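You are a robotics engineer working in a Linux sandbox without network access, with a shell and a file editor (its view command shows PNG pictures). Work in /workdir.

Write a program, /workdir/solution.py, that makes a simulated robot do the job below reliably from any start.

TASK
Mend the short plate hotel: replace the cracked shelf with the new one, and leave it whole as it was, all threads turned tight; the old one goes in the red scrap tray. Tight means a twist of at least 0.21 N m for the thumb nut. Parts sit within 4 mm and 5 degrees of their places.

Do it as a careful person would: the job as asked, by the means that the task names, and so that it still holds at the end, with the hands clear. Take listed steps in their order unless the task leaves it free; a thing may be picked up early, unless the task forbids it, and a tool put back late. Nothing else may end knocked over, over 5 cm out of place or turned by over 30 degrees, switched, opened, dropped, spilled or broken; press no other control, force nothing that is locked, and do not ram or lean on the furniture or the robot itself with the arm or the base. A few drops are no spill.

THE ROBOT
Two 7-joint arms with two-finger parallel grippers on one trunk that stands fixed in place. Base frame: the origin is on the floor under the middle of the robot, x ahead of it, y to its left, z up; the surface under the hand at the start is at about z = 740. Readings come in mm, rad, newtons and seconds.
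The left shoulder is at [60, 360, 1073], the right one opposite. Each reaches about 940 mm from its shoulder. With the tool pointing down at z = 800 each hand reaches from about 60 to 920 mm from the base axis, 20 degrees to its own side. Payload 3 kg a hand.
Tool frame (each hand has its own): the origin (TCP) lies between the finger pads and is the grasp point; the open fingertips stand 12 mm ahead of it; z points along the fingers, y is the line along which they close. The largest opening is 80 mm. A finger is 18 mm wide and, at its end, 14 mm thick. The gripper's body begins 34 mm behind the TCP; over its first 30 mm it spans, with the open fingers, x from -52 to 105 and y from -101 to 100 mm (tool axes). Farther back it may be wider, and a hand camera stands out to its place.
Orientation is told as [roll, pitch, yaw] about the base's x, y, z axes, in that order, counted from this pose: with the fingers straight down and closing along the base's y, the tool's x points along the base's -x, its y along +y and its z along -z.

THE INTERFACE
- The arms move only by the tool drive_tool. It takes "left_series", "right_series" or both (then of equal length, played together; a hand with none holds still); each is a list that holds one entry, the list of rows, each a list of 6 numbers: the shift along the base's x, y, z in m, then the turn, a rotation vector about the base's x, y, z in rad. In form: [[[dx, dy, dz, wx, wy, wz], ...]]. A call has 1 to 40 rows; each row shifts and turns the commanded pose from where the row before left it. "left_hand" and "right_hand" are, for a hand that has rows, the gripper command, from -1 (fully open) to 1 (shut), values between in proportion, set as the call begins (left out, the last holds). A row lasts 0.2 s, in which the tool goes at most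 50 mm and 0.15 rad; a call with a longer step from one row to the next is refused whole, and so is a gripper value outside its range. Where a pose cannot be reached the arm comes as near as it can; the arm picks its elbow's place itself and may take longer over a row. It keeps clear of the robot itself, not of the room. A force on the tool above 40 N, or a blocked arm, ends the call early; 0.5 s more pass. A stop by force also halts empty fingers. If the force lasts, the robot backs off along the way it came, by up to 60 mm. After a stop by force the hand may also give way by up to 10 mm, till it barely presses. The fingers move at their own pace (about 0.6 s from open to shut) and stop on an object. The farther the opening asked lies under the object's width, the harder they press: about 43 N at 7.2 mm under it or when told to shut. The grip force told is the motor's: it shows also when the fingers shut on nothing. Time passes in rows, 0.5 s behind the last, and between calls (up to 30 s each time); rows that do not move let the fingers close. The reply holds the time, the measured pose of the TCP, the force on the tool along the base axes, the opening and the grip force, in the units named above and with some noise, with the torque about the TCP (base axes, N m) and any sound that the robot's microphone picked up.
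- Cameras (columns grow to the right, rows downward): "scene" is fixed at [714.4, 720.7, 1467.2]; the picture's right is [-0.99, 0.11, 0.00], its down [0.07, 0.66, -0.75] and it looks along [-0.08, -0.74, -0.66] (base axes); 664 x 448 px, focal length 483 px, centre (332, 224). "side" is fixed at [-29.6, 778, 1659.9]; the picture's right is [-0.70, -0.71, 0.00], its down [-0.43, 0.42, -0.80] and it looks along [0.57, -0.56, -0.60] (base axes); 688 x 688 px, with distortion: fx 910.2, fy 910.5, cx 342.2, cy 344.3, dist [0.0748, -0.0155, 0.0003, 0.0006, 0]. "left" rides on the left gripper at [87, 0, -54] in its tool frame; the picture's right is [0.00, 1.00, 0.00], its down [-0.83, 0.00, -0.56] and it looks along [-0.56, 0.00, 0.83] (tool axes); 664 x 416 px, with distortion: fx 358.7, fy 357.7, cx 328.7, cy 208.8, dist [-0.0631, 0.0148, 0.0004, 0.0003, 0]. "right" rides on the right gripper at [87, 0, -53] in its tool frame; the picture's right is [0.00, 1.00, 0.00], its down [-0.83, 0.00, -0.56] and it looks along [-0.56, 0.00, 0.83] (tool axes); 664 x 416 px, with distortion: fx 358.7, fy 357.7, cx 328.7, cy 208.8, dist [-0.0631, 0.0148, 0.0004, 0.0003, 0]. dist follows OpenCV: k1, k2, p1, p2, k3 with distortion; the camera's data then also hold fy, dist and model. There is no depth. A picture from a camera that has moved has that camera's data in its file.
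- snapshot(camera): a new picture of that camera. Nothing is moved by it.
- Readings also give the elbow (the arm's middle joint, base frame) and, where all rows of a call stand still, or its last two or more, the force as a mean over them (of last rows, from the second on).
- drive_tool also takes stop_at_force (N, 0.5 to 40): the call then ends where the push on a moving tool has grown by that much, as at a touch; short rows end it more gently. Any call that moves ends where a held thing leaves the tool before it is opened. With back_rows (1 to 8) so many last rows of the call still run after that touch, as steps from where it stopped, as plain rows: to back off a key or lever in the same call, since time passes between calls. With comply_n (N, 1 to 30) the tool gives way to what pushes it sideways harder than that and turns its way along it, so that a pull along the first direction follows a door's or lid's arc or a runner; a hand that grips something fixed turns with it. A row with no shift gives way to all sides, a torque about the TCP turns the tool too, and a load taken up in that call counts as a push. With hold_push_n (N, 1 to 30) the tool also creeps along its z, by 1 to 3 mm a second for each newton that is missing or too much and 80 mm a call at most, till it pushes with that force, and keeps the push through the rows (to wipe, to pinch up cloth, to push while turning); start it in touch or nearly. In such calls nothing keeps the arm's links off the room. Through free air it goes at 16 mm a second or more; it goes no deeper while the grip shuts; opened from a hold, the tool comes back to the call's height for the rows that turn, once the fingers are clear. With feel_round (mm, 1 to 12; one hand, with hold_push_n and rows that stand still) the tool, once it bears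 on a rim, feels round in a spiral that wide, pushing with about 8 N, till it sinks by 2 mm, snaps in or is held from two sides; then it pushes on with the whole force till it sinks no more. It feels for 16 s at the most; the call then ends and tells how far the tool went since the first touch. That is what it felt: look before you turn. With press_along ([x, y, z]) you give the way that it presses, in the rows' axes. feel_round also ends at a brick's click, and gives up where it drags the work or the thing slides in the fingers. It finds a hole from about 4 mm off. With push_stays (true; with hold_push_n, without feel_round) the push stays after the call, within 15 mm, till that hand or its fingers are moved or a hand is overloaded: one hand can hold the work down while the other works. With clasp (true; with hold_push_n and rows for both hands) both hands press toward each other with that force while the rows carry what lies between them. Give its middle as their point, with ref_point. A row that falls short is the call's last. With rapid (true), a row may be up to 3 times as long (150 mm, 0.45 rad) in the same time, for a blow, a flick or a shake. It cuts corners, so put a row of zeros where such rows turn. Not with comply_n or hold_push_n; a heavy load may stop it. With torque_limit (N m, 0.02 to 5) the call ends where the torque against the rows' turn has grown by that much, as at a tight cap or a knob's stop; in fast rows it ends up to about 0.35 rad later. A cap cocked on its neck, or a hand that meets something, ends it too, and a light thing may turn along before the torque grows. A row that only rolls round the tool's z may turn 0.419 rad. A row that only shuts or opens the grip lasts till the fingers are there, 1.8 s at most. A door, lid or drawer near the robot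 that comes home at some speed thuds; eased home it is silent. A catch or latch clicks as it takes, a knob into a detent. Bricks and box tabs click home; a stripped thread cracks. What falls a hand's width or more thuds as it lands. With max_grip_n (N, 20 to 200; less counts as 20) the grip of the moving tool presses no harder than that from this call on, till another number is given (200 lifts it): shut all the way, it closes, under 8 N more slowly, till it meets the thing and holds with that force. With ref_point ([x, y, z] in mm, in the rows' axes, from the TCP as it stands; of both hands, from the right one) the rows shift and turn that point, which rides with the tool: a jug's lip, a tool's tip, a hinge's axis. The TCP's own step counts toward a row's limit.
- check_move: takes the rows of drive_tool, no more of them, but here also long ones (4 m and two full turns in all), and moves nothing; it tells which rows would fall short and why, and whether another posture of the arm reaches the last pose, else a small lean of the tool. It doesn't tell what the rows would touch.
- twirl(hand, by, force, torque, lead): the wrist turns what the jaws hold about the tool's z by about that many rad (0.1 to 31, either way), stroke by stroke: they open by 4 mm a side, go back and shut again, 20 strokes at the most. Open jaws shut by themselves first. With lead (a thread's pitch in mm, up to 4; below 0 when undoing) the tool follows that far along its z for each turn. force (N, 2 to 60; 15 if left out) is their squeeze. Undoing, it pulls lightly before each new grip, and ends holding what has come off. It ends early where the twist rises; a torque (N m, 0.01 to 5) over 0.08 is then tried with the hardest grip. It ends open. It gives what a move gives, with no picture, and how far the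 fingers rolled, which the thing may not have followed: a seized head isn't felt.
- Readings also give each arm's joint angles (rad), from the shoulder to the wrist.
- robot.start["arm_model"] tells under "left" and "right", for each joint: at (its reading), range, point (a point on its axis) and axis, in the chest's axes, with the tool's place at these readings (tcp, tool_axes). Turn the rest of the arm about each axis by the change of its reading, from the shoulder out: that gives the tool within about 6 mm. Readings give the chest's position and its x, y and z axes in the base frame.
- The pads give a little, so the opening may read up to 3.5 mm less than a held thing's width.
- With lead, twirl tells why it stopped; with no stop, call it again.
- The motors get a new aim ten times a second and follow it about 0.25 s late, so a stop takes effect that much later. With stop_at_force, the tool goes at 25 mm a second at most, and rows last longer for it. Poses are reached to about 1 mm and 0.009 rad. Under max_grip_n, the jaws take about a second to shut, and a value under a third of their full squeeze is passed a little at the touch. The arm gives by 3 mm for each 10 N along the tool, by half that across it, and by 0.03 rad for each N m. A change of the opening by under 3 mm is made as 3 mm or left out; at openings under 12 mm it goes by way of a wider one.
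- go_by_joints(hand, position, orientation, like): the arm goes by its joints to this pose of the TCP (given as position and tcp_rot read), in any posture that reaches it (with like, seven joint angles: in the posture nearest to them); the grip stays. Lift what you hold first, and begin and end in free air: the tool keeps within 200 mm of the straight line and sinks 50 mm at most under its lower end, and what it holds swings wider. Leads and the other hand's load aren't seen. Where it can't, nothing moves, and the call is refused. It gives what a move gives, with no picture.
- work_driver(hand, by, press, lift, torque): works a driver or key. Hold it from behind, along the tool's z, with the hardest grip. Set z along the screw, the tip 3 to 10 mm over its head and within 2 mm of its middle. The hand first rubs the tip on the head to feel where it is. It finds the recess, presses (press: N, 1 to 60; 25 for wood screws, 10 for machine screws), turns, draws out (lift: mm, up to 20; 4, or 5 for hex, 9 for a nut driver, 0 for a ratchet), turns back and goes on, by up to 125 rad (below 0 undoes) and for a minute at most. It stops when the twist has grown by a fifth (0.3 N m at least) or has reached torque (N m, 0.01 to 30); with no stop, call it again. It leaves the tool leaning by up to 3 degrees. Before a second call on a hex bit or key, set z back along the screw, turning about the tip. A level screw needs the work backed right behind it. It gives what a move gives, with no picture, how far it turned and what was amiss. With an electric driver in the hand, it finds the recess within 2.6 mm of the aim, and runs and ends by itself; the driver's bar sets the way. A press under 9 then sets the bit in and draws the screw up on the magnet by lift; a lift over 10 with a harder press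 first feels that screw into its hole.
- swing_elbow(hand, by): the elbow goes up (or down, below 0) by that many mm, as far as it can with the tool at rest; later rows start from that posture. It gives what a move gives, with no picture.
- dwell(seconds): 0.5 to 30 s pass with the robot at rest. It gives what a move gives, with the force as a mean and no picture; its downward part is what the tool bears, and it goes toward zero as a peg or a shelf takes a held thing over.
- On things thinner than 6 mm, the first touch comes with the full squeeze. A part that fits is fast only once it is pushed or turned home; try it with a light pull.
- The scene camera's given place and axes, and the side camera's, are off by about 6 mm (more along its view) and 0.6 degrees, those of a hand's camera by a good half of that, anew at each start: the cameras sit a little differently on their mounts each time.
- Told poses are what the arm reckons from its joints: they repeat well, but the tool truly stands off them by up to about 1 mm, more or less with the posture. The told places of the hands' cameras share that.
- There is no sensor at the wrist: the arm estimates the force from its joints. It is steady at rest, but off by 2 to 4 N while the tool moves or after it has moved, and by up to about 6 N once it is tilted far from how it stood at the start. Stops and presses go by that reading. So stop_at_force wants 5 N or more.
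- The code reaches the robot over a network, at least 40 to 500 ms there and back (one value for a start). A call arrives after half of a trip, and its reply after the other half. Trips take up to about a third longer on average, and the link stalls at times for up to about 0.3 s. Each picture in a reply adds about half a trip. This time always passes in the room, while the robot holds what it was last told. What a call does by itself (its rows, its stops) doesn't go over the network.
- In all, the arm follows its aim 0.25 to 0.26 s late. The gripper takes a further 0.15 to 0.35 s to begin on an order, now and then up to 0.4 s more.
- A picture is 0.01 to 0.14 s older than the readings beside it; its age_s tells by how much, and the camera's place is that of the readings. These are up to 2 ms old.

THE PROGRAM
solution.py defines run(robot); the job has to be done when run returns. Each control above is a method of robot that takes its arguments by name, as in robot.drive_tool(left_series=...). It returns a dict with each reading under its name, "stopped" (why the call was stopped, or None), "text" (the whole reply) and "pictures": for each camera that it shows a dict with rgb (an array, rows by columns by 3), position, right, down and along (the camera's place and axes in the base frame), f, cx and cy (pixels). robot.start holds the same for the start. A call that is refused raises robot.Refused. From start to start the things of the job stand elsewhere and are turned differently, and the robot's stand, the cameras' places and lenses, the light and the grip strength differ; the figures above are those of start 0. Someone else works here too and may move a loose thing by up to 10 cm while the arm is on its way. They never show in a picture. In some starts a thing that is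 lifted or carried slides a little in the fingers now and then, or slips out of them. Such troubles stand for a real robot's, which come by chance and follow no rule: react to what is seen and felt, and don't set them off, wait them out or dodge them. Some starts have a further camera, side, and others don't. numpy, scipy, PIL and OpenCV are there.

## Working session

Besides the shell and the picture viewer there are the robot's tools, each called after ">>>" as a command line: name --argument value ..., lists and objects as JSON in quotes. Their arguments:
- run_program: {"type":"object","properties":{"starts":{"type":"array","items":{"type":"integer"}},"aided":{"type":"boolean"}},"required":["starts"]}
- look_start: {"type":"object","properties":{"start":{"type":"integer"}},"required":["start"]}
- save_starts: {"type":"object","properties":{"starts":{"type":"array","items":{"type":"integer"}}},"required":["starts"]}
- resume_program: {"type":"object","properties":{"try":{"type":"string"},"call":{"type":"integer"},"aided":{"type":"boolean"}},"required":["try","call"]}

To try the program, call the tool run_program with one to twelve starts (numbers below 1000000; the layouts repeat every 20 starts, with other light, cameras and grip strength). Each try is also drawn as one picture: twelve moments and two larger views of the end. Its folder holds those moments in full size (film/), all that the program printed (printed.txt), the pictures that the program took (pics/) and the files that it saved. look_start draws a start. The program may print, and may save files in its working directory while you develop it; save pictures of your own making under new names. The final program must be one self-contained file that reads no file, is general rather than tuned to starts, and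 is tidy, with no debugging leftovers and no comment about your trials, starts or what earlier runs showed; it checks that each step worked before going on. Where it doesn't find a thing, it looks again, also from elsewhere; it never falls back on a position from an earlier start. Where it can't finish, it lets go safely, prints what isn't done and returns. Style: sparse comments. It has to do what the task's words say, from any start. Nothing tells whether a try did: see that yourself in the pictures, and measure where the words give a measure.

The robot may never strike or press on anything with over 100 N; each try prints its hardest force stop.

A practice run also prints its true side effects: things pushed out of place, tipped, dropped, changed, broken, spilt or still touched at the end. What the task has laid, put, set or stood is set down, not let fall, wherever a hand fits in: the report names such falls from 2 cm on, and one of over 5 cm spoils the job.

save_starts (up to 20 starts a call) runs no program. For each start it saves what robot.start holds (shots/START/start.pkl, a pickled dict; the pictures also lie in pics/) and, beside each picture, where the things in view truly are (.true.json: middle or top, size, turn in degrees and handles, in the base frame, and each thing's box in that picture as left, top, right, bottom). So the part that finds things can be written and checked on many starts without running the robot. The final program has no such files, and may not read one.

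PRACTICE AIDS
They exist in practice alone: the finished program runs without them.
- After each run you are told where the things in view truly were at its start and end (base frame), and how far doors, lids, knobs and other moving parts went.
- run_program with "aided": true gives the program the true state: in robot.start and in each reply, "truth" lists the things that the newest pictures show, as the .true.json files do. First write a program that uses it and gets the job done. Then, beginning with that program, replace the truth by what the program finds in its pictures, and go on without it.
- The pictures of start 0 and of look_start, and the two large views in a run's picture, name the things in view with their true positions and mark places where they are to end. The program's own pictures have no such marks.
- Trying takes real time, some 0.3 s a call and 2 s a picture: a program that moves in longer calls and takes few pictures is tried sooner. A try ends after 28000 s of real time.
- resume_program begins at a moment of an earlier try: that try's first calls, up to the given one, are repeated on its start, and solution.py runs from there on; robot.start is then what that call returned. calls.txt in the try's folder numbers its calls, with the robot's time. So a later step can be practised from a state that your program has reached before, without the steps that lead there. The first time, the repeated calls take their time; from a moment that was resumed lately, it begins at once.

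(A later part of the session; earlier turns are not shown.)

```bash
cd /workdir; ls; wc -l vis.py job.py dev.py; cat build.sh; cat job.py
```

```text
base.py
build.sh
ctx.sh
dev.py
dev0.py
dims.py
exp1.py
exp2.py
exp3.py
geo.py
job.py
jq.py
kin.py
mont.py
old
pics
runs
shots
solution.py
start0
summ.sh
t1.py
t2.py
t3.py
t4.py
t5.py
t6.py
t7.py
t8.py
t9.py
tv.py
v
vis.py
  517 vis.py
  895 job.py
   66 dev.py
 1478 total
cat vis.py job.py $1 > solution.py; python3 -c "import solution"; python3 -m pyflakes solution.py 2>/dev/null


# ---------------------------------------------------------------- arms

DOWN = np.diag([-1.0, 1.0, -1.0])
SHOULDER_X, SHOULDER_Y, NEAREST, FARTHEST, ELBOW_ROOM = 60.0, 360.0, 290.0, 810.0, 114.0
CRUISE_Z, SURVEY_Z = STUD_TOP_Z + 60, TABLE_Z + 330
STILL = [0.0] * 6
HAND_SKIN = skin([((-52, -101, -115), (40, 101, -34)), ((40, -30, -85), (108, 30, -34)),
                  ((-58, -58, -220), (58, 58, -115))], 13)


class Trouble(Exception):
    """A step didn't work; it may work after another look."""


def hand_pose(position, yaw=0.0, lean=0.0):
    return frame(position, rot(UP * yaw) @ rot([0, lean, 0]) @ DOWN)


def yaw_of(tool):
    return math.atan2(-tool[0, 1], tool[1, 1])


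def finger_boxes(opening):
    steps = [(10.5, 0.5, 15, -14, 12), (11, 6, 24, -22, -6), (12, 10, 36, -36, -16)]
    return [((-x, min(inner, outer), back), (x, max(inner, outer), front))
            for x, *sides, back, front in steps for sign in (-1, 1)
            for inner, outer in [sign * (opening / 2 + np.array(sides))]]


def hand_skin(opening):
    return np.vstack([HAND_SKIN, skin(finger_boxes(opening), 7)])


def between(start, goal, swing=0.0, step=45.0, turn=0.14):
    """Poses along a straight line. The swing about the vertical may be over half a turn."""
    shift = goal[:3, 3] - start[:3, 3]
    rest = rotvec(goal[:3, :3] @ start[:3, :3].T @ rot(-UP * swing))
    count = int(max(np.linalg.norm(shift) / step, (abs(swing) + np.linalg.norm(rest)) / turn)) + 1
    return [frame(start[:3, 3] + shift * t, rot(rest * t) @ rot(UP * swing * t) @ start[:3, :3])
            for t in np.linspace(0, 1, count + 1)]


def linkage(model, angles):
    """How the tool moves with each joint, and where the elbow is in the chest's axes."""
    pose, points, axes = np.eye(4), [], []
    for point, axis, turn in zip(np.array(model["point"]), np.array(model["axis"]), angles - model["at"]):
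        points.append(apply(pose, point))
        axes.append(pose[:3, :3] @ axis)
        pose = pose @ frame(point, rot(axis * turn)) @ frame(-point)
    return np.hstack([np.cross(axes, apply(pose, model["tcp"]) - points) / 1000, axes]).T, points[3]


class Arm:
    def __init__(self, robot, side):
        self.robot, self.side, self.model = robot, side, robot.start["arm_model"][side]
        self.sign = 1 if side == "left" else -1
        self.shoulder = np.array([SHOULDER_X, self.sign * SHOULDER_Y])
        self.reply = robot.start
        self.mount = np.eye(4)
        self.load = None
        self.wall_y = -math.inf

    def read(self, name):
        return self.reply[f"{self.side}_{name}"]

    @property
    def pose(self):
        return frame(self.read("position"), Rotation.from_euler("xyz", self.read("tcp_rot")).as_matrix() @ DOWN)

    @property
    def angles(self):
        return np.array(self.read("joint angles"))

    @property
    def width(self):
        return self.read("grip_width")

    def call(self, control, **arguments):
        self.reply = getattr(self.robot, control)(**arguments)
        stopped, part = self.reply["stopped"] or "", self.load
        if part:
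            part.pose = self.pose @ part.held
            if "left the tool" in stopped or self.width < part.grip.width - 8:
                self.load = None
                raise Trouble(f"the {part.name} slipped out of the fingers")
        return stopped

    def drive(self, rows, opening=None, may_stop=False, **options):
        """Plays the rows. Returns whether a stop that was allowed for ended them."""
        if opening is not None:
            options[f"{self.side}_hand"] = 1 - opening / 40
        for first in range(0, len(rows), 40):
            stopped = self.call("drive_tool", **{f"{self.side}_series": [rows[first:first + 40]]}, **options)
            if stopped and (may_stop or "stop_at_force" in options):
                return True
            if stopped:
                raise Trouble(f"the {self.side} arm was stopped")
        return False

    def wall_gap(self, angles):
        """The elbow's room to the side wall. Folded to its limit, the arm swings it about."""
        folded = angles[3] > self.model["range"][3][1] - 0.04
        return linkage(self.model, angles)[1][1] - self.wall_y - ELBOW_ROOM - 60 * folded

    def rows_clear_of_wall(self, rows):
        """How many of the rows the arm can follow, with the least joint motion, before its elbow nears the wall."""
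        angles = self.angles
        least = min(self.wall_gap(angles) - 2, 0)
        for count, row in enumerate(rows):
            for _ in range(2):
                slope = linkage(self.model, angles)[0]
                angles += slope.T @ np.linalg.solve(slope @ slope.T + 1e-5 * np.eye(6), row) / 2
            if self.wall_gap(angles) < least:
                return count
        return len(rows)

    def go_by_joints(self, position, orientation, like):
        if self.call("go_by_joints", hand=self.side, position=position, orientation=orientation, like=like):
            raise Trouble(f"the {self.side} arm was stopped")

    def tuck_elbow(self):
        """With the tool in place, turns the first joint a little toward zero, where the elbow stays by the shoulder."""
        angles = self.angles
        for _ in range(8):
            free = np.linalg.svd(linkage(self.model, angles)[0])[2][-1]
            angles -= 0.05 * free * np.sign(free[0] * angles[0])
        self.go_by_joints(self.read("position"), self.read("tcp_rot"), angles.tolist())

    def straighten(self):
        """The elbow drifts move by move. It is brought back where the upper arm stands upright and has room."""
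        if not self.load and abs(self.angles[2] - self.angles[0]) > 0.6:
            home = [SHOULDER_X + 500, self.sign * (SHOULDER_Y - 100), SURVEY_Z]
            self.glide(hand_pose(home))
            self.go_by_joints(home, [0.0, 0.0, 0.0], [0.2, -0.1, 0.0, 2.2, 0.0, 1.1, 0.2])

    def move(self, goal, swing=0.0, step=45.0, **options):
        poses = between(self.pose, goal, swing, step)
        rows = [[*map(float, (b[:3, 3] - a[:3, 3]) / 1000), *map(float, rotvec(b[:3, :3] @ a[:3, :3].T))]
                for a, b in zip(poses, poses[1:])]
        for _ in range(12):
            count = self.rows_clear_of_wall(rows)
            if count == 0 or count < len(rows) and abs(self.angles[0]) > 0.3:
                self.tuck_elbow()
            elif self.drive(rows[:count] + [STILL], **options):
                return True
            elif count < len(rows):
                rows = rows[count:]
            elif distance(self.pose, goal) < 12:
                return False
            else:
                break
        raise Trouble(f"the {self.side} arm fell short")

    def shift(self, offset, **options):
        return self.move(shifted(self.pose, offset), **options)

    def settle(self, goal, within=0.7):
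        for _ in range(4):
            error = difference(self.pose, goal)
            if np.linalg.norm(error[:3]) < within and np.linalg.norm(error[3:]) < 0.009 * within:
                break
            self.move(goal, step=15.0)

    def wrist_angle(self, tool):
        """About where the last joint would stand at this pose."""
        x, y = tool[:2, 3] - self.shoulder
        return wrap(self.sign * (yaw_of(tool) - math.atan2(y, x)) + 0.6) - 0.6

    def easy_yaw(self, tool):
        x, y = tool[:2, 3] - self.shoulder
        return math.atan2(y, x) + self.sign * self.wrist_angle(tool)

    def reaches(self, tool):
        palm, wrist = np.linalg.norm(apply(tool, [(0, 0, -100), (0, 0, -207)])[:, :2] - self.shoulder, axis=1)
        return palm < FARTHEST and wrist > NEAREST

    def glide(self, goal, **options):
        """Moves to the goal, turning the way that the wrist has room for."""
        rough = self.sign * (self.angles[6] - self.angles[0] - self.angles[2])
        self.move(goal, self.easy_yaw(goal) - rough - wrap(yaw_of(self.pose) - rough), **options)

    def rise(self):
        if self.pose[2, 3] < CRUISE_Z - 5:
            self.move(at_height(self.pose, CRUISE_Z))

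    def travel(self, goal, opening=None):
        """Goes to the goal, above the hotel's height unless the goal is close by."""
        if np.linalg.norm((goal - self.pose)[:2, 3]) > 15 or np.linalg.norm(difference(self.pose, goal)[3:]) > 0.15:
            self.rise()
            self.straighten()
            self.glide(at_height(goal, max(goal[2, 3], CRUISE_Z)), opening=opening)
        if distance(self.pose, goal) > 4 or opening is not None and abs(self.width - opening) > 3:
            self.move(goal, opening=opening)

    def grip(self, opening):
        """A jolt may halt the fingers, so the order is given twice."""
        for rows in (1, 2):
            self.drive([STILL] * rows, opening=opening, may_stop=True)

    def release(self, opening):
        self.load = None
        self.grip(opening)

    def look(self):
        boxes = [(self.pose, *box) for box in finger_boxes(self.width)]
        return View(self.robot.snapshot(camera=self.side)["pictures"][self.side], self.mount, boxes)

    def survey(self, point, z=SURVEY_Z):
        """A view from high up with the point of the table well inside it. Near the robot the hand leans back."""
        way = np.array(point[:2]) - (90, 0) - self.shoulder
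        way *= min(720 / np.linalg.norm(way), 1)
        short = max(math.sqrt(max(400 ** 2 - way[1] ** 2, 200 ** 2)) - way[0], 0)
        self.travel(hand_pose((*(self.shoulder + way + (short, 0)), z), lean=min(short / 250, 0.7)), opening=80)
        return self.look()

    def twirl(self, by, **options):
        """Returns why it stopped, if it did, and how far the fingers rolled."""
        stopped = self.call("twirl", hand=self.side, by=by, lead=math.copysign(PITCH, by), **options)
        return stopped, abs(self.reply.get("fingers rolled", 0.0))


# ---------------------------------------------------------------- parts and grips

class Grip:
    """The tool's pose on a part, where it comes from, how wide the fingers open, and how little it is liked."""

    def __init__(self, position, yaw, width, lean=0.0, play=22.0, cost=0.0, standoff=(0, 0, 45)):
        self.yaw, self.lean, self.width, self.opening = yaw, lean, width, width + play
        self.tool = hand_pose(position, yaw, lean)
        self.standoff = shifted(self.tool, standoff)
        self.cost = cost + (play < 20)


def grips(holds, leans, cost):
    return [Grip(position, yaw, width, lean, play, extra + cost(yaw, lean))
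            for position, yaws, width, extra in holds for yaw in yaws for lean in leans for play in (22, 10)]


ALONG, ACROSS = (-math.pi / 2, math.pi / 2), (math.pi, 0.0)
FULL_LEAN = 0.75
NUT_GRIP = Grip((0, 0, 15), ALONG[0], 31, play=27)
LENGTHWISE = Grip((0, 0, 30), ALONG[0], 36)
# Leaning back, the hand clears the post, which stands far out of the lower shelves.
LEANING = Grip((0, 0, 22), math.pi, 36, FULL_LEAN, 34, standoff=(-30, 0, 38))
SHELF_GRIPS = grips([((0, 0, 30), ALONG, 36, 0), ((0, 0, 25), ACROSS, 36, 1), ((25, 0, 16), ACROSS, 36, 2.2),
                     ((95, 37.5, 14.5), ACROSS, 27, 5), ((95, -37.5, 14.5), ACROSS, 27, 5)],
                    (0, 0.35, -0.3, 0.6), lambda yaw, lean: 4 * abs(lean) + 0.5 * (yaw == 0))


def tips_over(lie, yaw, lean):
    """Whether leaning the hand fully back from this grip turns the nut a quarter on toward upright."""
    return lean < -0.3 if lie == ON_HEAD else lie == ON_SIDE and yaw == math.pi and lean <= 0


def nut_grips(lie):
    holds = [((0, 0, 16), np.arange(0, math.tau, math.pi / 8), 31, 0)]
    if lie == ON_SIDE:
        holds = [((0, 0, 18), ACROSS, 31, 0), ((-2, 0, 19), ALONG, 19, 1)]
    return grips(holds, (0, -0.2, -0.4, 0.4, FULL_LEAN), lambda yaw, lean: abs(lean) + 3 * (not tips_over(lie, yaw, lean)))


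NEAR, IN_HAND = np.array([5, 5, 4, 0.015, 0.015, 0.05]), np.array([2.5, 2.5, 2.5, 0.03, 0.03, 0.03])


class Part:
    """A part, and where it may be parked: a ground to keep free, the best place and the bounds, by the hotel."""

    def __init__(self, name, shape, bulk, ground, liked, low, high):
        self.name, self.shape, self.bulk = name, shape, bulk
        self.ground, self.liked, self.places = ground, np.array([*liked, 0]), patch(low, high, 12)
        self.pose = self.spot = self.grip = self.held = None
        self.lie, self.bias, self.shows_in_hand, self.failed = UPRIGHT, np.zeros(3), False, []

    def match(self, view, guess, spread, tries=2500):
        """The part's pose near the guess and the share of its edges that match; a hub in view has to match too."""
        if self.shape is nut_shape:
            spread = spread * (1, 1, 1, 1, 1, 0.01)
        pose, share = fit(view, self.shape, guess, spread, tries)
        if self.shape is shelf_shape and len(visible_edges(view, hub_shape, pose)[0]) > 40:
            share = min(share, 1.3 * refine(view, hub_shape, pose, pose, IN_HAND / 8)[1])
        return pose, share


# ---------------------------------------------------------------- the job

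SHELF_PATCH = np.vstack([patch((-HUB, -HUB), (FORK_X0, HUB), 9), patch((FORK_X0, -FORK_Y), (FORK_X1, FORK_Y), 9)])
CARRY_Z, OVER_POST_Z = TABLE_Z + 55, STUD_TOP_Z + 12
MIDDLE_SHELF_Z, NUT_START_Z = TOP_SHELF_Z - HUB_H, NUT_SEAT_Z + THREAD_LENGTH
# In the hotel's frame: the side wall beyond the tray, and the line behind which the leaflet may stand.
WALL_ALONG, LEAFLET_OUT = -420.0, -115.0
TIGHT = 0.26


class Job:
    def __init__(self, robot):
        self.robot = robot
        self.left, self.right = Arm(robot, "left"), Arm(robot, "right")
        self.fixed_cameras = [name for name in ("scene", "side") if name in robot.start["pictures"]]
        self.hotel = self.tray = None
        self.seats = {}
        by_hotel = np.vstack([SHELF_PATCH, patch((-80, -95), (-30, 95), 12)]), (-10, 180), (-60, 175), (20, 260)
        self.nut = Part("thumb nut", nut_shape, NUT_BULK, patch((-45, -20), (45, 20)), (-295, 112), (-300, 110), (60, 280))
        self.top = Part("top shelf", shelf_shape, SHELF_BULK, SHELF_PATCH, (-280, 245), (-296, 140), (-250, 265))
        self.cracked = Part("cracked shelf", shelf_shape, SHELF_BULK, *by_hotel)
        self.new = Part("new shelf", shelf_shape, SHELF_BULK, *by_hotel)
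        self.shelves = [self.top, self.cracked, self.new]

    def run(self):
        steps = [
            ("find the hotel and the scrap tray", None, self.find_hotel),
            ("take the thumb nut off", self.nut, self.remove_nut),
            ("put the top shelf aside", self.top, self.remove_top),
            ("put the cracked shelf in the scrap tray", self.cracked, self.scrap),
< truncated lines 355-628 >
...ath.inf, None)
        for grip in sorted(nut_grips(part.lie) if part is self.nut else SHELF_GRIPS, key=lambda grip: grip.cost):
            if grip.cost > best[0]:
                break
            ends = [part.pose @ grip.tool, self.aim(part, grip, goal) @ grip.tool]
            points = np.vstack([apply(shifted(tool, UP * rise), hand_skin(opening))
                                for tool, opening in zip(ends, (grip.opening, grip.width + 10))
                                for rise in (0, 30, 70, 120)])
            gap = clearance(points, boxes)
            if gap < 2.5 or points[:, 2].min() < TABLE_Z + 0.3:
                continue
            beyond = max(LEAFLET_OUT - apply(inverse(self.hotel), points)[:, 1].min(), 0)
            for arm in (self.right, self.left):
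                wrist = min(min(1.9 - angle, angle + 3.3) for angle in map(arm.wrist_angle, ends))
                cost = (grip.cost + 3 * max(1 - gap / 10, 0) + 2 * max(1 - wrist / 0.4, 0) + beyond / 60 +
                        2 * part.failed.count((arm, grip.yaw, grip.lean)))
                if wrist > 0 and cost < best[0] and all(self.serves(arm, tool) for tool in ends):
                    best = cost, (arm, grip)
        return best[1]

    def routes(self, start, goal, z):
        """Ways from above the start to above the goal, by a lane in front of the hotel at that height."""
        first, last = (levelled(pose, max(z, OVER_POST_Z if pose[2, 3] > CARRY_Z - 15 else pose[2, 3] + 20))
                       for pose in (start, goal))
        (a0, o0), (a1, o1) = self.by_hotel(first), self.by_hotel(last)
        yield [first, at_height(last, first[2, 3]), last]
        for lane, d0, d1 in itertools.product((o0, o1, 120, 150, 185, 220), (0, -70, 70), (0, -70, 45)):
            enter, leave = self.place(a0 + d0, lane, z)[:3, 3], self.place(a1 + d1, lane, z)[:3, 3]
            enter, turned, leave = frame(enter, first[:3, :3]), frame(enter, last[:3, :3]), frame(leave, last[:3, :3])
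            way = [at_height(enter, first[2, 3]), enter, turned, leave, at_height(leave, last[2, 3])]
            yield [first, *way, last]
            if abs(wrap(heading_of(first) - heading_of(last))) > 0.2:
                yield [first, *way[:2], *way[3:], last]

    def route(self, arm, start, goal):
        """The clear way for the load that is short, low and mostly over bare table."""
        part = arm.load
        boxes, tool, load = self.obstacles(part), inverse(part.held), skin(part.bulk, 14)
        body = np.vstack([hand_skin(part.grip.width), apply(part.held, load)])
        shadow = load[load[:, 2] == 0]

        def steps(route):
            tools = [pose @ tool for pose in route]
            return [pose for p, q in zip(tools, tools[1:])
                    for pose in between(p, q, arm.easy_yaw(q) - arm.easy_yaw(p), 20.0, 0.12)]

        def cost(route):
            total = 0.0
            for p, q in zip(route, route[1:]):
                middle = levelled(between(p, q, step=math.inf, turn=math.inf)[0], TABLE_Z + 4)
                middle[:2, 3] = (p + q)[:2, 3] / 2
                over = clearance(apply(middle, shadow), boxes) < 10
                total += distance(p, q) * (1 + over + ((p + q)[2, 3] / 2 - TABLE_Z) / 60)
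            return total

        heights = (TABLE_Z + 20, CARRY_Z) if part is self.nut else (CARRY_Z,)
        for route in sorted((route for z in heights for route in self.routes(start, goal, z)), key=cost):
            poses = steps(route)
            ends = [clearance(apply(pose, body), boxes) - 1.5 for pose in (poses[0], poses[-1])]
            if all(self.serves(arm, pose) and clearance(apply(pose, body), boxes) >
                   max(min(14, ends[0] + distance(pose, poses[0]) / 20, ends[1] + distance(pose, poses[-1]) / 20), 2)
                   for pose in poses[len(poses) // 2:] + poses[:len(poses) // 2]):
                return route
        return [levelled(start, OVER_POST_Z), levelled(goal, OVER_POST_Z)]

    # ------------------------------------------------------------ handling

    def take(self, arm, part, grip):
        """Grips the part where a close look shows it. Returns its pose as seen in the fingers."""
        self.make_way(arm)
        part.failed.append((arm, grip.yaw, grip.lean))
        arm.travel(part.pose @ grip.standoff, opening=grip.opening)
        if part.lie == UPRIGHT:
            guess, seen = part.pose, self.sight(arm, part, part.pose)
            part.pose = guess if seen is None else seen
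            if seen is None or distance(seen, guess) > 15:
                part.failed.pop()
                raise Trouble(f"the {part.name} is not where it was")
        pose = part.pose
        arm.move(pose @ grip.standoff)
        if arm.move(pose @ grip.tool, stop_at_force=10) and distance(arm.pose, pose @ grip.tool) > 4:
            arm.move(pose @ grip.standoff)
            raise Trouble(f"the fingers met something on their way to the {part.name}")
        arm.settle(pose @ grip.tool, 1.2)
        arm.grip(0)
        if abs(arm.width - grip.width) > 3.5:
            arm.release(grip.opening)
            arm.move(pose @ grip.standoff)
            raise Trouble(f"the fingers didn't close on the {part.name}")
        arm.load, part.grip, part.held, part.bias = part, grip, inverse(arm.pose) @ pose, np.zeros(3)
        seen, share = part.match(arm.look(), pose, IN_HAND)
        part.shows_in_hand = part.lie == UPRIGHT and grip.yaw != 0 and share > 0.5
        if part.shows_in_hand:
            part.bias, part.pose = UP * (seen - pose)[2, 3], at_height(seen, pose[2, 3])
            part.held = inverse(arm.pose) @ part.pose
        part.failed.clear()
        return part.pose

    def carry(self, arm, goal):
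        """Lifts the load and brings it above the goal."""
        part = arm.load
        route = self.route(arm, part.pose, goal)
        lift = route[0][2, 3] - part.pose[2, 3]
        if lift > 1 and arm.shift(UP * (lift if part.pose[2, 3] > CARRY_Z else min(lift, 20)), stop_at_force=20):
            raise Trouble(f"the {part.name} is stuck")
        for pose in route:
            tool = pose @ inverse(part.held)
            if np.abs(difference(arm.pose, tool) / ([3] * 3 + [0.05] * 3)).max() > 1:
                arm.glide(tool, step=20.0 if part is self.nut else 30.0)

    def bring(self, arm, goal, opening=None):
        """Carries the load to the goal and lowers it till it is borne."""
        part = arm.load
        if part is self.nut:
            goal = self.aim(part, part.grip, goal) if part.grip is not NUT_GRIP else goal
        self.carry(arm, goal)
        if part.lie != UPRIGHT:
            return self.tip_nut(arm)
        self.measure_load(arm)
        arm.move(at_height(goal, min(part.pose[2, 3], goal[2, 3] + 35)) @ inverse(part.held), step=30.0)
        for _ in range(3):
            arm.shift(UP * (goal[2, 3] - 10 - part.pose[2, 3]), step=3.0, stop_at_force=6)
            if self.measure_load(arm)[2, 3] < goal[2, 3] + 5:
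                return self.leave(arm, goal, opening)
        raise Trouble(f"the {part.name} rests on something")

    def leave(self, arm, goal, opening=None):
        """Opens, backs off and looks where the part lies."""
        part = arm.load
        arm.release(opening or part.grip.opening)
        arm.shift(goal[:3, :3] @ (part.grip.standoff - part.grip.tool)[:3, 3], step=15.0)
        pose = self.sight(arm, part, goal)
        if pose is None or distance(pose, goal) > 12:
            raise Trouble(f"the {part.name} doesn't lie where it was put")
        part.pose = pose

    def tip_nut(self, arm):
        """Sets the fallen nut down on its edge, so that it settles a quarter turn nearer to upright."""
        grip = self.nut.grip
        if arm is self.right and tips_over(self.nut.lie, grip.yaw, grip.lean):
            arm.move(hand_pose(arm.pose[:3, 3], yaw_of(arm.pose), FULL_LEAN))
        arm.move(at_height(arm.pose, TABLE_Z + 10), step=2.0, stop_at_force=5)
        arm.shift(UP * 1.5)
        arm.release(grip.width + 8)
        arm.grip(grip.width + 25)
        arm.shift(-40 * arm.pose[:3, 2], step=10.0)
        self.find(self.nut)

    def relocate(self, part, goal, opening=None):
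        choice = self.best_grip(part, goal)
        if choice is None and goal is not part.spot:
            self.relocate(part, self.choose_spot(part))
            choice = self.best_grip(part, goal)
        if choice is None:
            raise Trouble(f"no hand can get at the {part.name}")
        self.take(choice[0], part, choice[1])
        self.bring(choice[0], goal, opening)

    def park(self, part):
        """Sees to it that the part lies level, right way up and where the right hand gets at it."""
        for _ in range(5):
            if part.lie != UPRIGHT:
                self.relocate(part, self.choose_spot(part, like=self.new))
                part.spot = None
        if part.lie != UPRIGHT:
            raise Trouble(f"the {part.name} won't stand upright")
        if not self.is_parked(part):
            self.relocate(part, self.choose_spot(part))

    def unstack(self, part, grip):
        spot = self.choose_spot(part)
        self.seats[grip] = self.take(self.right, part, grip)
        self.bring(self.right, spot)

    # ------------------------------------------------------------ steps

    def over_stud(self, nut_z):
        return at_height(self.hotel, nut_z) @ NUT_GRIP.tool

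    def remove_nut(self):
        arm, nut = self.right, self.nut
        if not self.on_post(nut):
            return self.park(nut)
        spot, tool = self.choose_spot(nut), self.over_stud(max(nut.pose[2, 3], NUT_SEAT_Z) - 1)
        arm.travel(shifted(tool, UP * 45), opening=NUT_GRIP.opening)
        if arm.move(tool, stop_at_force=10) and distance(arm.pose, tool) > 4:
            raise Trouble("the fingers met something on their way to the thumb nut")
        arm.settle(tool)
        for _ in range(4):
            arm.twirl(-31, force=25)
            if abs(arm.width - NUT_GRIP.width) < 3:
                break
        else:
            raise Trouble("the thumb nut doesn't come off")
        arm.grip(0)
        arm.load, nut.grip, nut.held, nut.shows_in_hand = nut, NUT_GRIP, inverse(shifted(NUT_GRIP.tool, UP * 2)), True
        if arm.move(at_height(arm.pose, OVER_POST_Z + 17), stop_at_force=12):
            arm.release(NUT_GRIP.opening)
            raise Trouble("the thumb nut is still on its thread")
        arm.glide(self.over_stud(OVER_POST_Z + 2))
        self.bring(arm, spot)

    def remove_top(self):
        if self.on_post(self.top):
            self.unstack(self.top, LENGTHWISE)
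        self.park(self.top)

    def scrap(self):
        if self.on_post(self.cracked):
            self.unstack(self.cracked, LEANING)
        if not is_yellowed(self.right.look(), self.cracked.pose):
            self.find(self.cracked)
        self.find_tray()
        self.relocate(self.cracked, self.tray @ frame((8, 0, 0) - SHELF_MIDDLE), opening=46)

    def check_scrap(self):
        self.find_tray()
        self.find(self.cracked)
        if not self.is_scrapped():
            self.scrap()

    def fit_shelf(self, part, grip, z):
        arm = self.right
        if part.pose is None:
            self.find(part)
        if not self.on_post(part):
            self.park(part)
        elif part.pose[2, 3] == z:
            return
        self.take(arm, part, grip)
        seat = levelled(self.seats.get(grip, self.hotel), z)
        self.carry(arm, seat)
        for height in (OVER_POST_Z, STUD_TOP_Z + 4):
            if tilt_of(self.measure_load(arm)) > 0.1:
                raise Trouble(f"the {part.name} hangs askew in the fingers")
            arm.settle(at_height(seat, height) @ inverse(part.held))
        for _ in range(4):
            arm.shift(UP * (z - 5 - part.pose[2, 3]), step=4.0, stop_at_force=10)
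            if part.pose[2, 3] < z + 3 or self.measure_load(arm)[2, 3] < z + 3:
                return self.leave(arm, seat)
            arm.drive([STILL] * 3, may_stop=True, hold_push_n=10, feel_round=4, press_along=[0, 0, -1])
        raise Trouble(f"the {part.name} doesn't slide down the post")

    def refit_nut(self):
        nut = self.nut
        if not self.on_post(nut):
            self.park(nut)
        if not self.on_post(nut) or nut.pose[2, 3] > NUT_START_Z + 3.5:
            self.start_nut()
        self.tighten()

    def start_nut(self):
        arm, nut = self.right, self.nut
        nut.pose = flat(nut.pose[:3, 3], heading_of(self.hotel))
        self.take(arm, nut, NUT_GRIP)
        start = at_height(self.hotel, NUT_START_Z)
        self.carry(arm, start)
        if tilt_of(self.measure_load(arm)) > 0.1:
            raise Trouble("the thumb nut sits askew in the fingers")
        arm.settle(self.over_stud(OVER_POST_Z - 4))
        arm.shift(UP * -24, step=1.5, stop_at_force=5)
        arm.drive([STILL] * 3, may_stop=True, hold_push_n=6, feel_round=6)
        if self.measure_load(arm)[2, 3] > NUT_START_Z + 3:
            raise Trouble("the thumb nut doesn't find its stud")
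        arm.release(48)
        nut.pose = start

    def held_twist(self):
        """Turns the nut on a little with a firm grip; the twist that it then withstands shows as the fingers open."""
        arm = self.right
        if arm.wrist_angle(arm.pose) > 1.0 or arm.angles[6] > 1.0:
            arm.glide(at_height(self.over_stud(0), arm.pose[2, 3]) @ flat((0, 0, 0), -0.6))
        arm.grip(0)
        arm.move(arm.pose @ flat((0, 0, 0), 0.45), may_stop=True)
        arm.drive([STILL] * 2, may_stop=True)
        loaded = arm.read("moment")[2]
        arm.grip(48)
        return loaded - arm.read("moment")[2]

    def tighten(self):
        arm, length = self.right, THREAD_LENGTH / PITCH * math.tau
        turned = length * np.clip((NUT_START_Z - self.nut.pose[2, 3]) / THREAD_LENGTH, 0, 0.8)
        arm.travel(self.over_stud(NUT_START_Z - 1), opening=48)
        twist = 0.0
        for _ in range(16):
            z = NUT_SEAT_Z + max(1 - turned / length, 0) * THREAD_LENGTH
            arm.settle(frame(self.over_stud(z - 1)[:3, 3], arm.pose[:3, :3]), 1.0)
            stopped = True
            if twist < 0.08:
                stopped, rolled = arm.twirl(float(np.clip(length + 2 - turned, 3, 31)), force=20, torque=0.3)
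                turned += rolled
            if stopped or turned > length:
                twist = self.held_twist()
            if twist > TIGHT or turned > 2 * length:
                break
        arm.move(at_height(arm.pose, NUT_SEAT_Z + 60), opening=NUT_GRIP.opening)
        if twist <= TIGHT:
            raise Trouble("the thumb nut doesn't get tight")
        arm.glide(self.over_stud(NUT_SEAT_Z + 45))
        self.nut.pose = at_height(self.hotel, NUT_SEAT_Z)
        if self.sight(arm, self.nut, self.nut.pose) is None:
            raise Trouble("the thumb nut is not on its seat")
        print(f"The thumb nut withstands {twist:.2f} N m.")


def run(robot):
    Job(robot).run()
```

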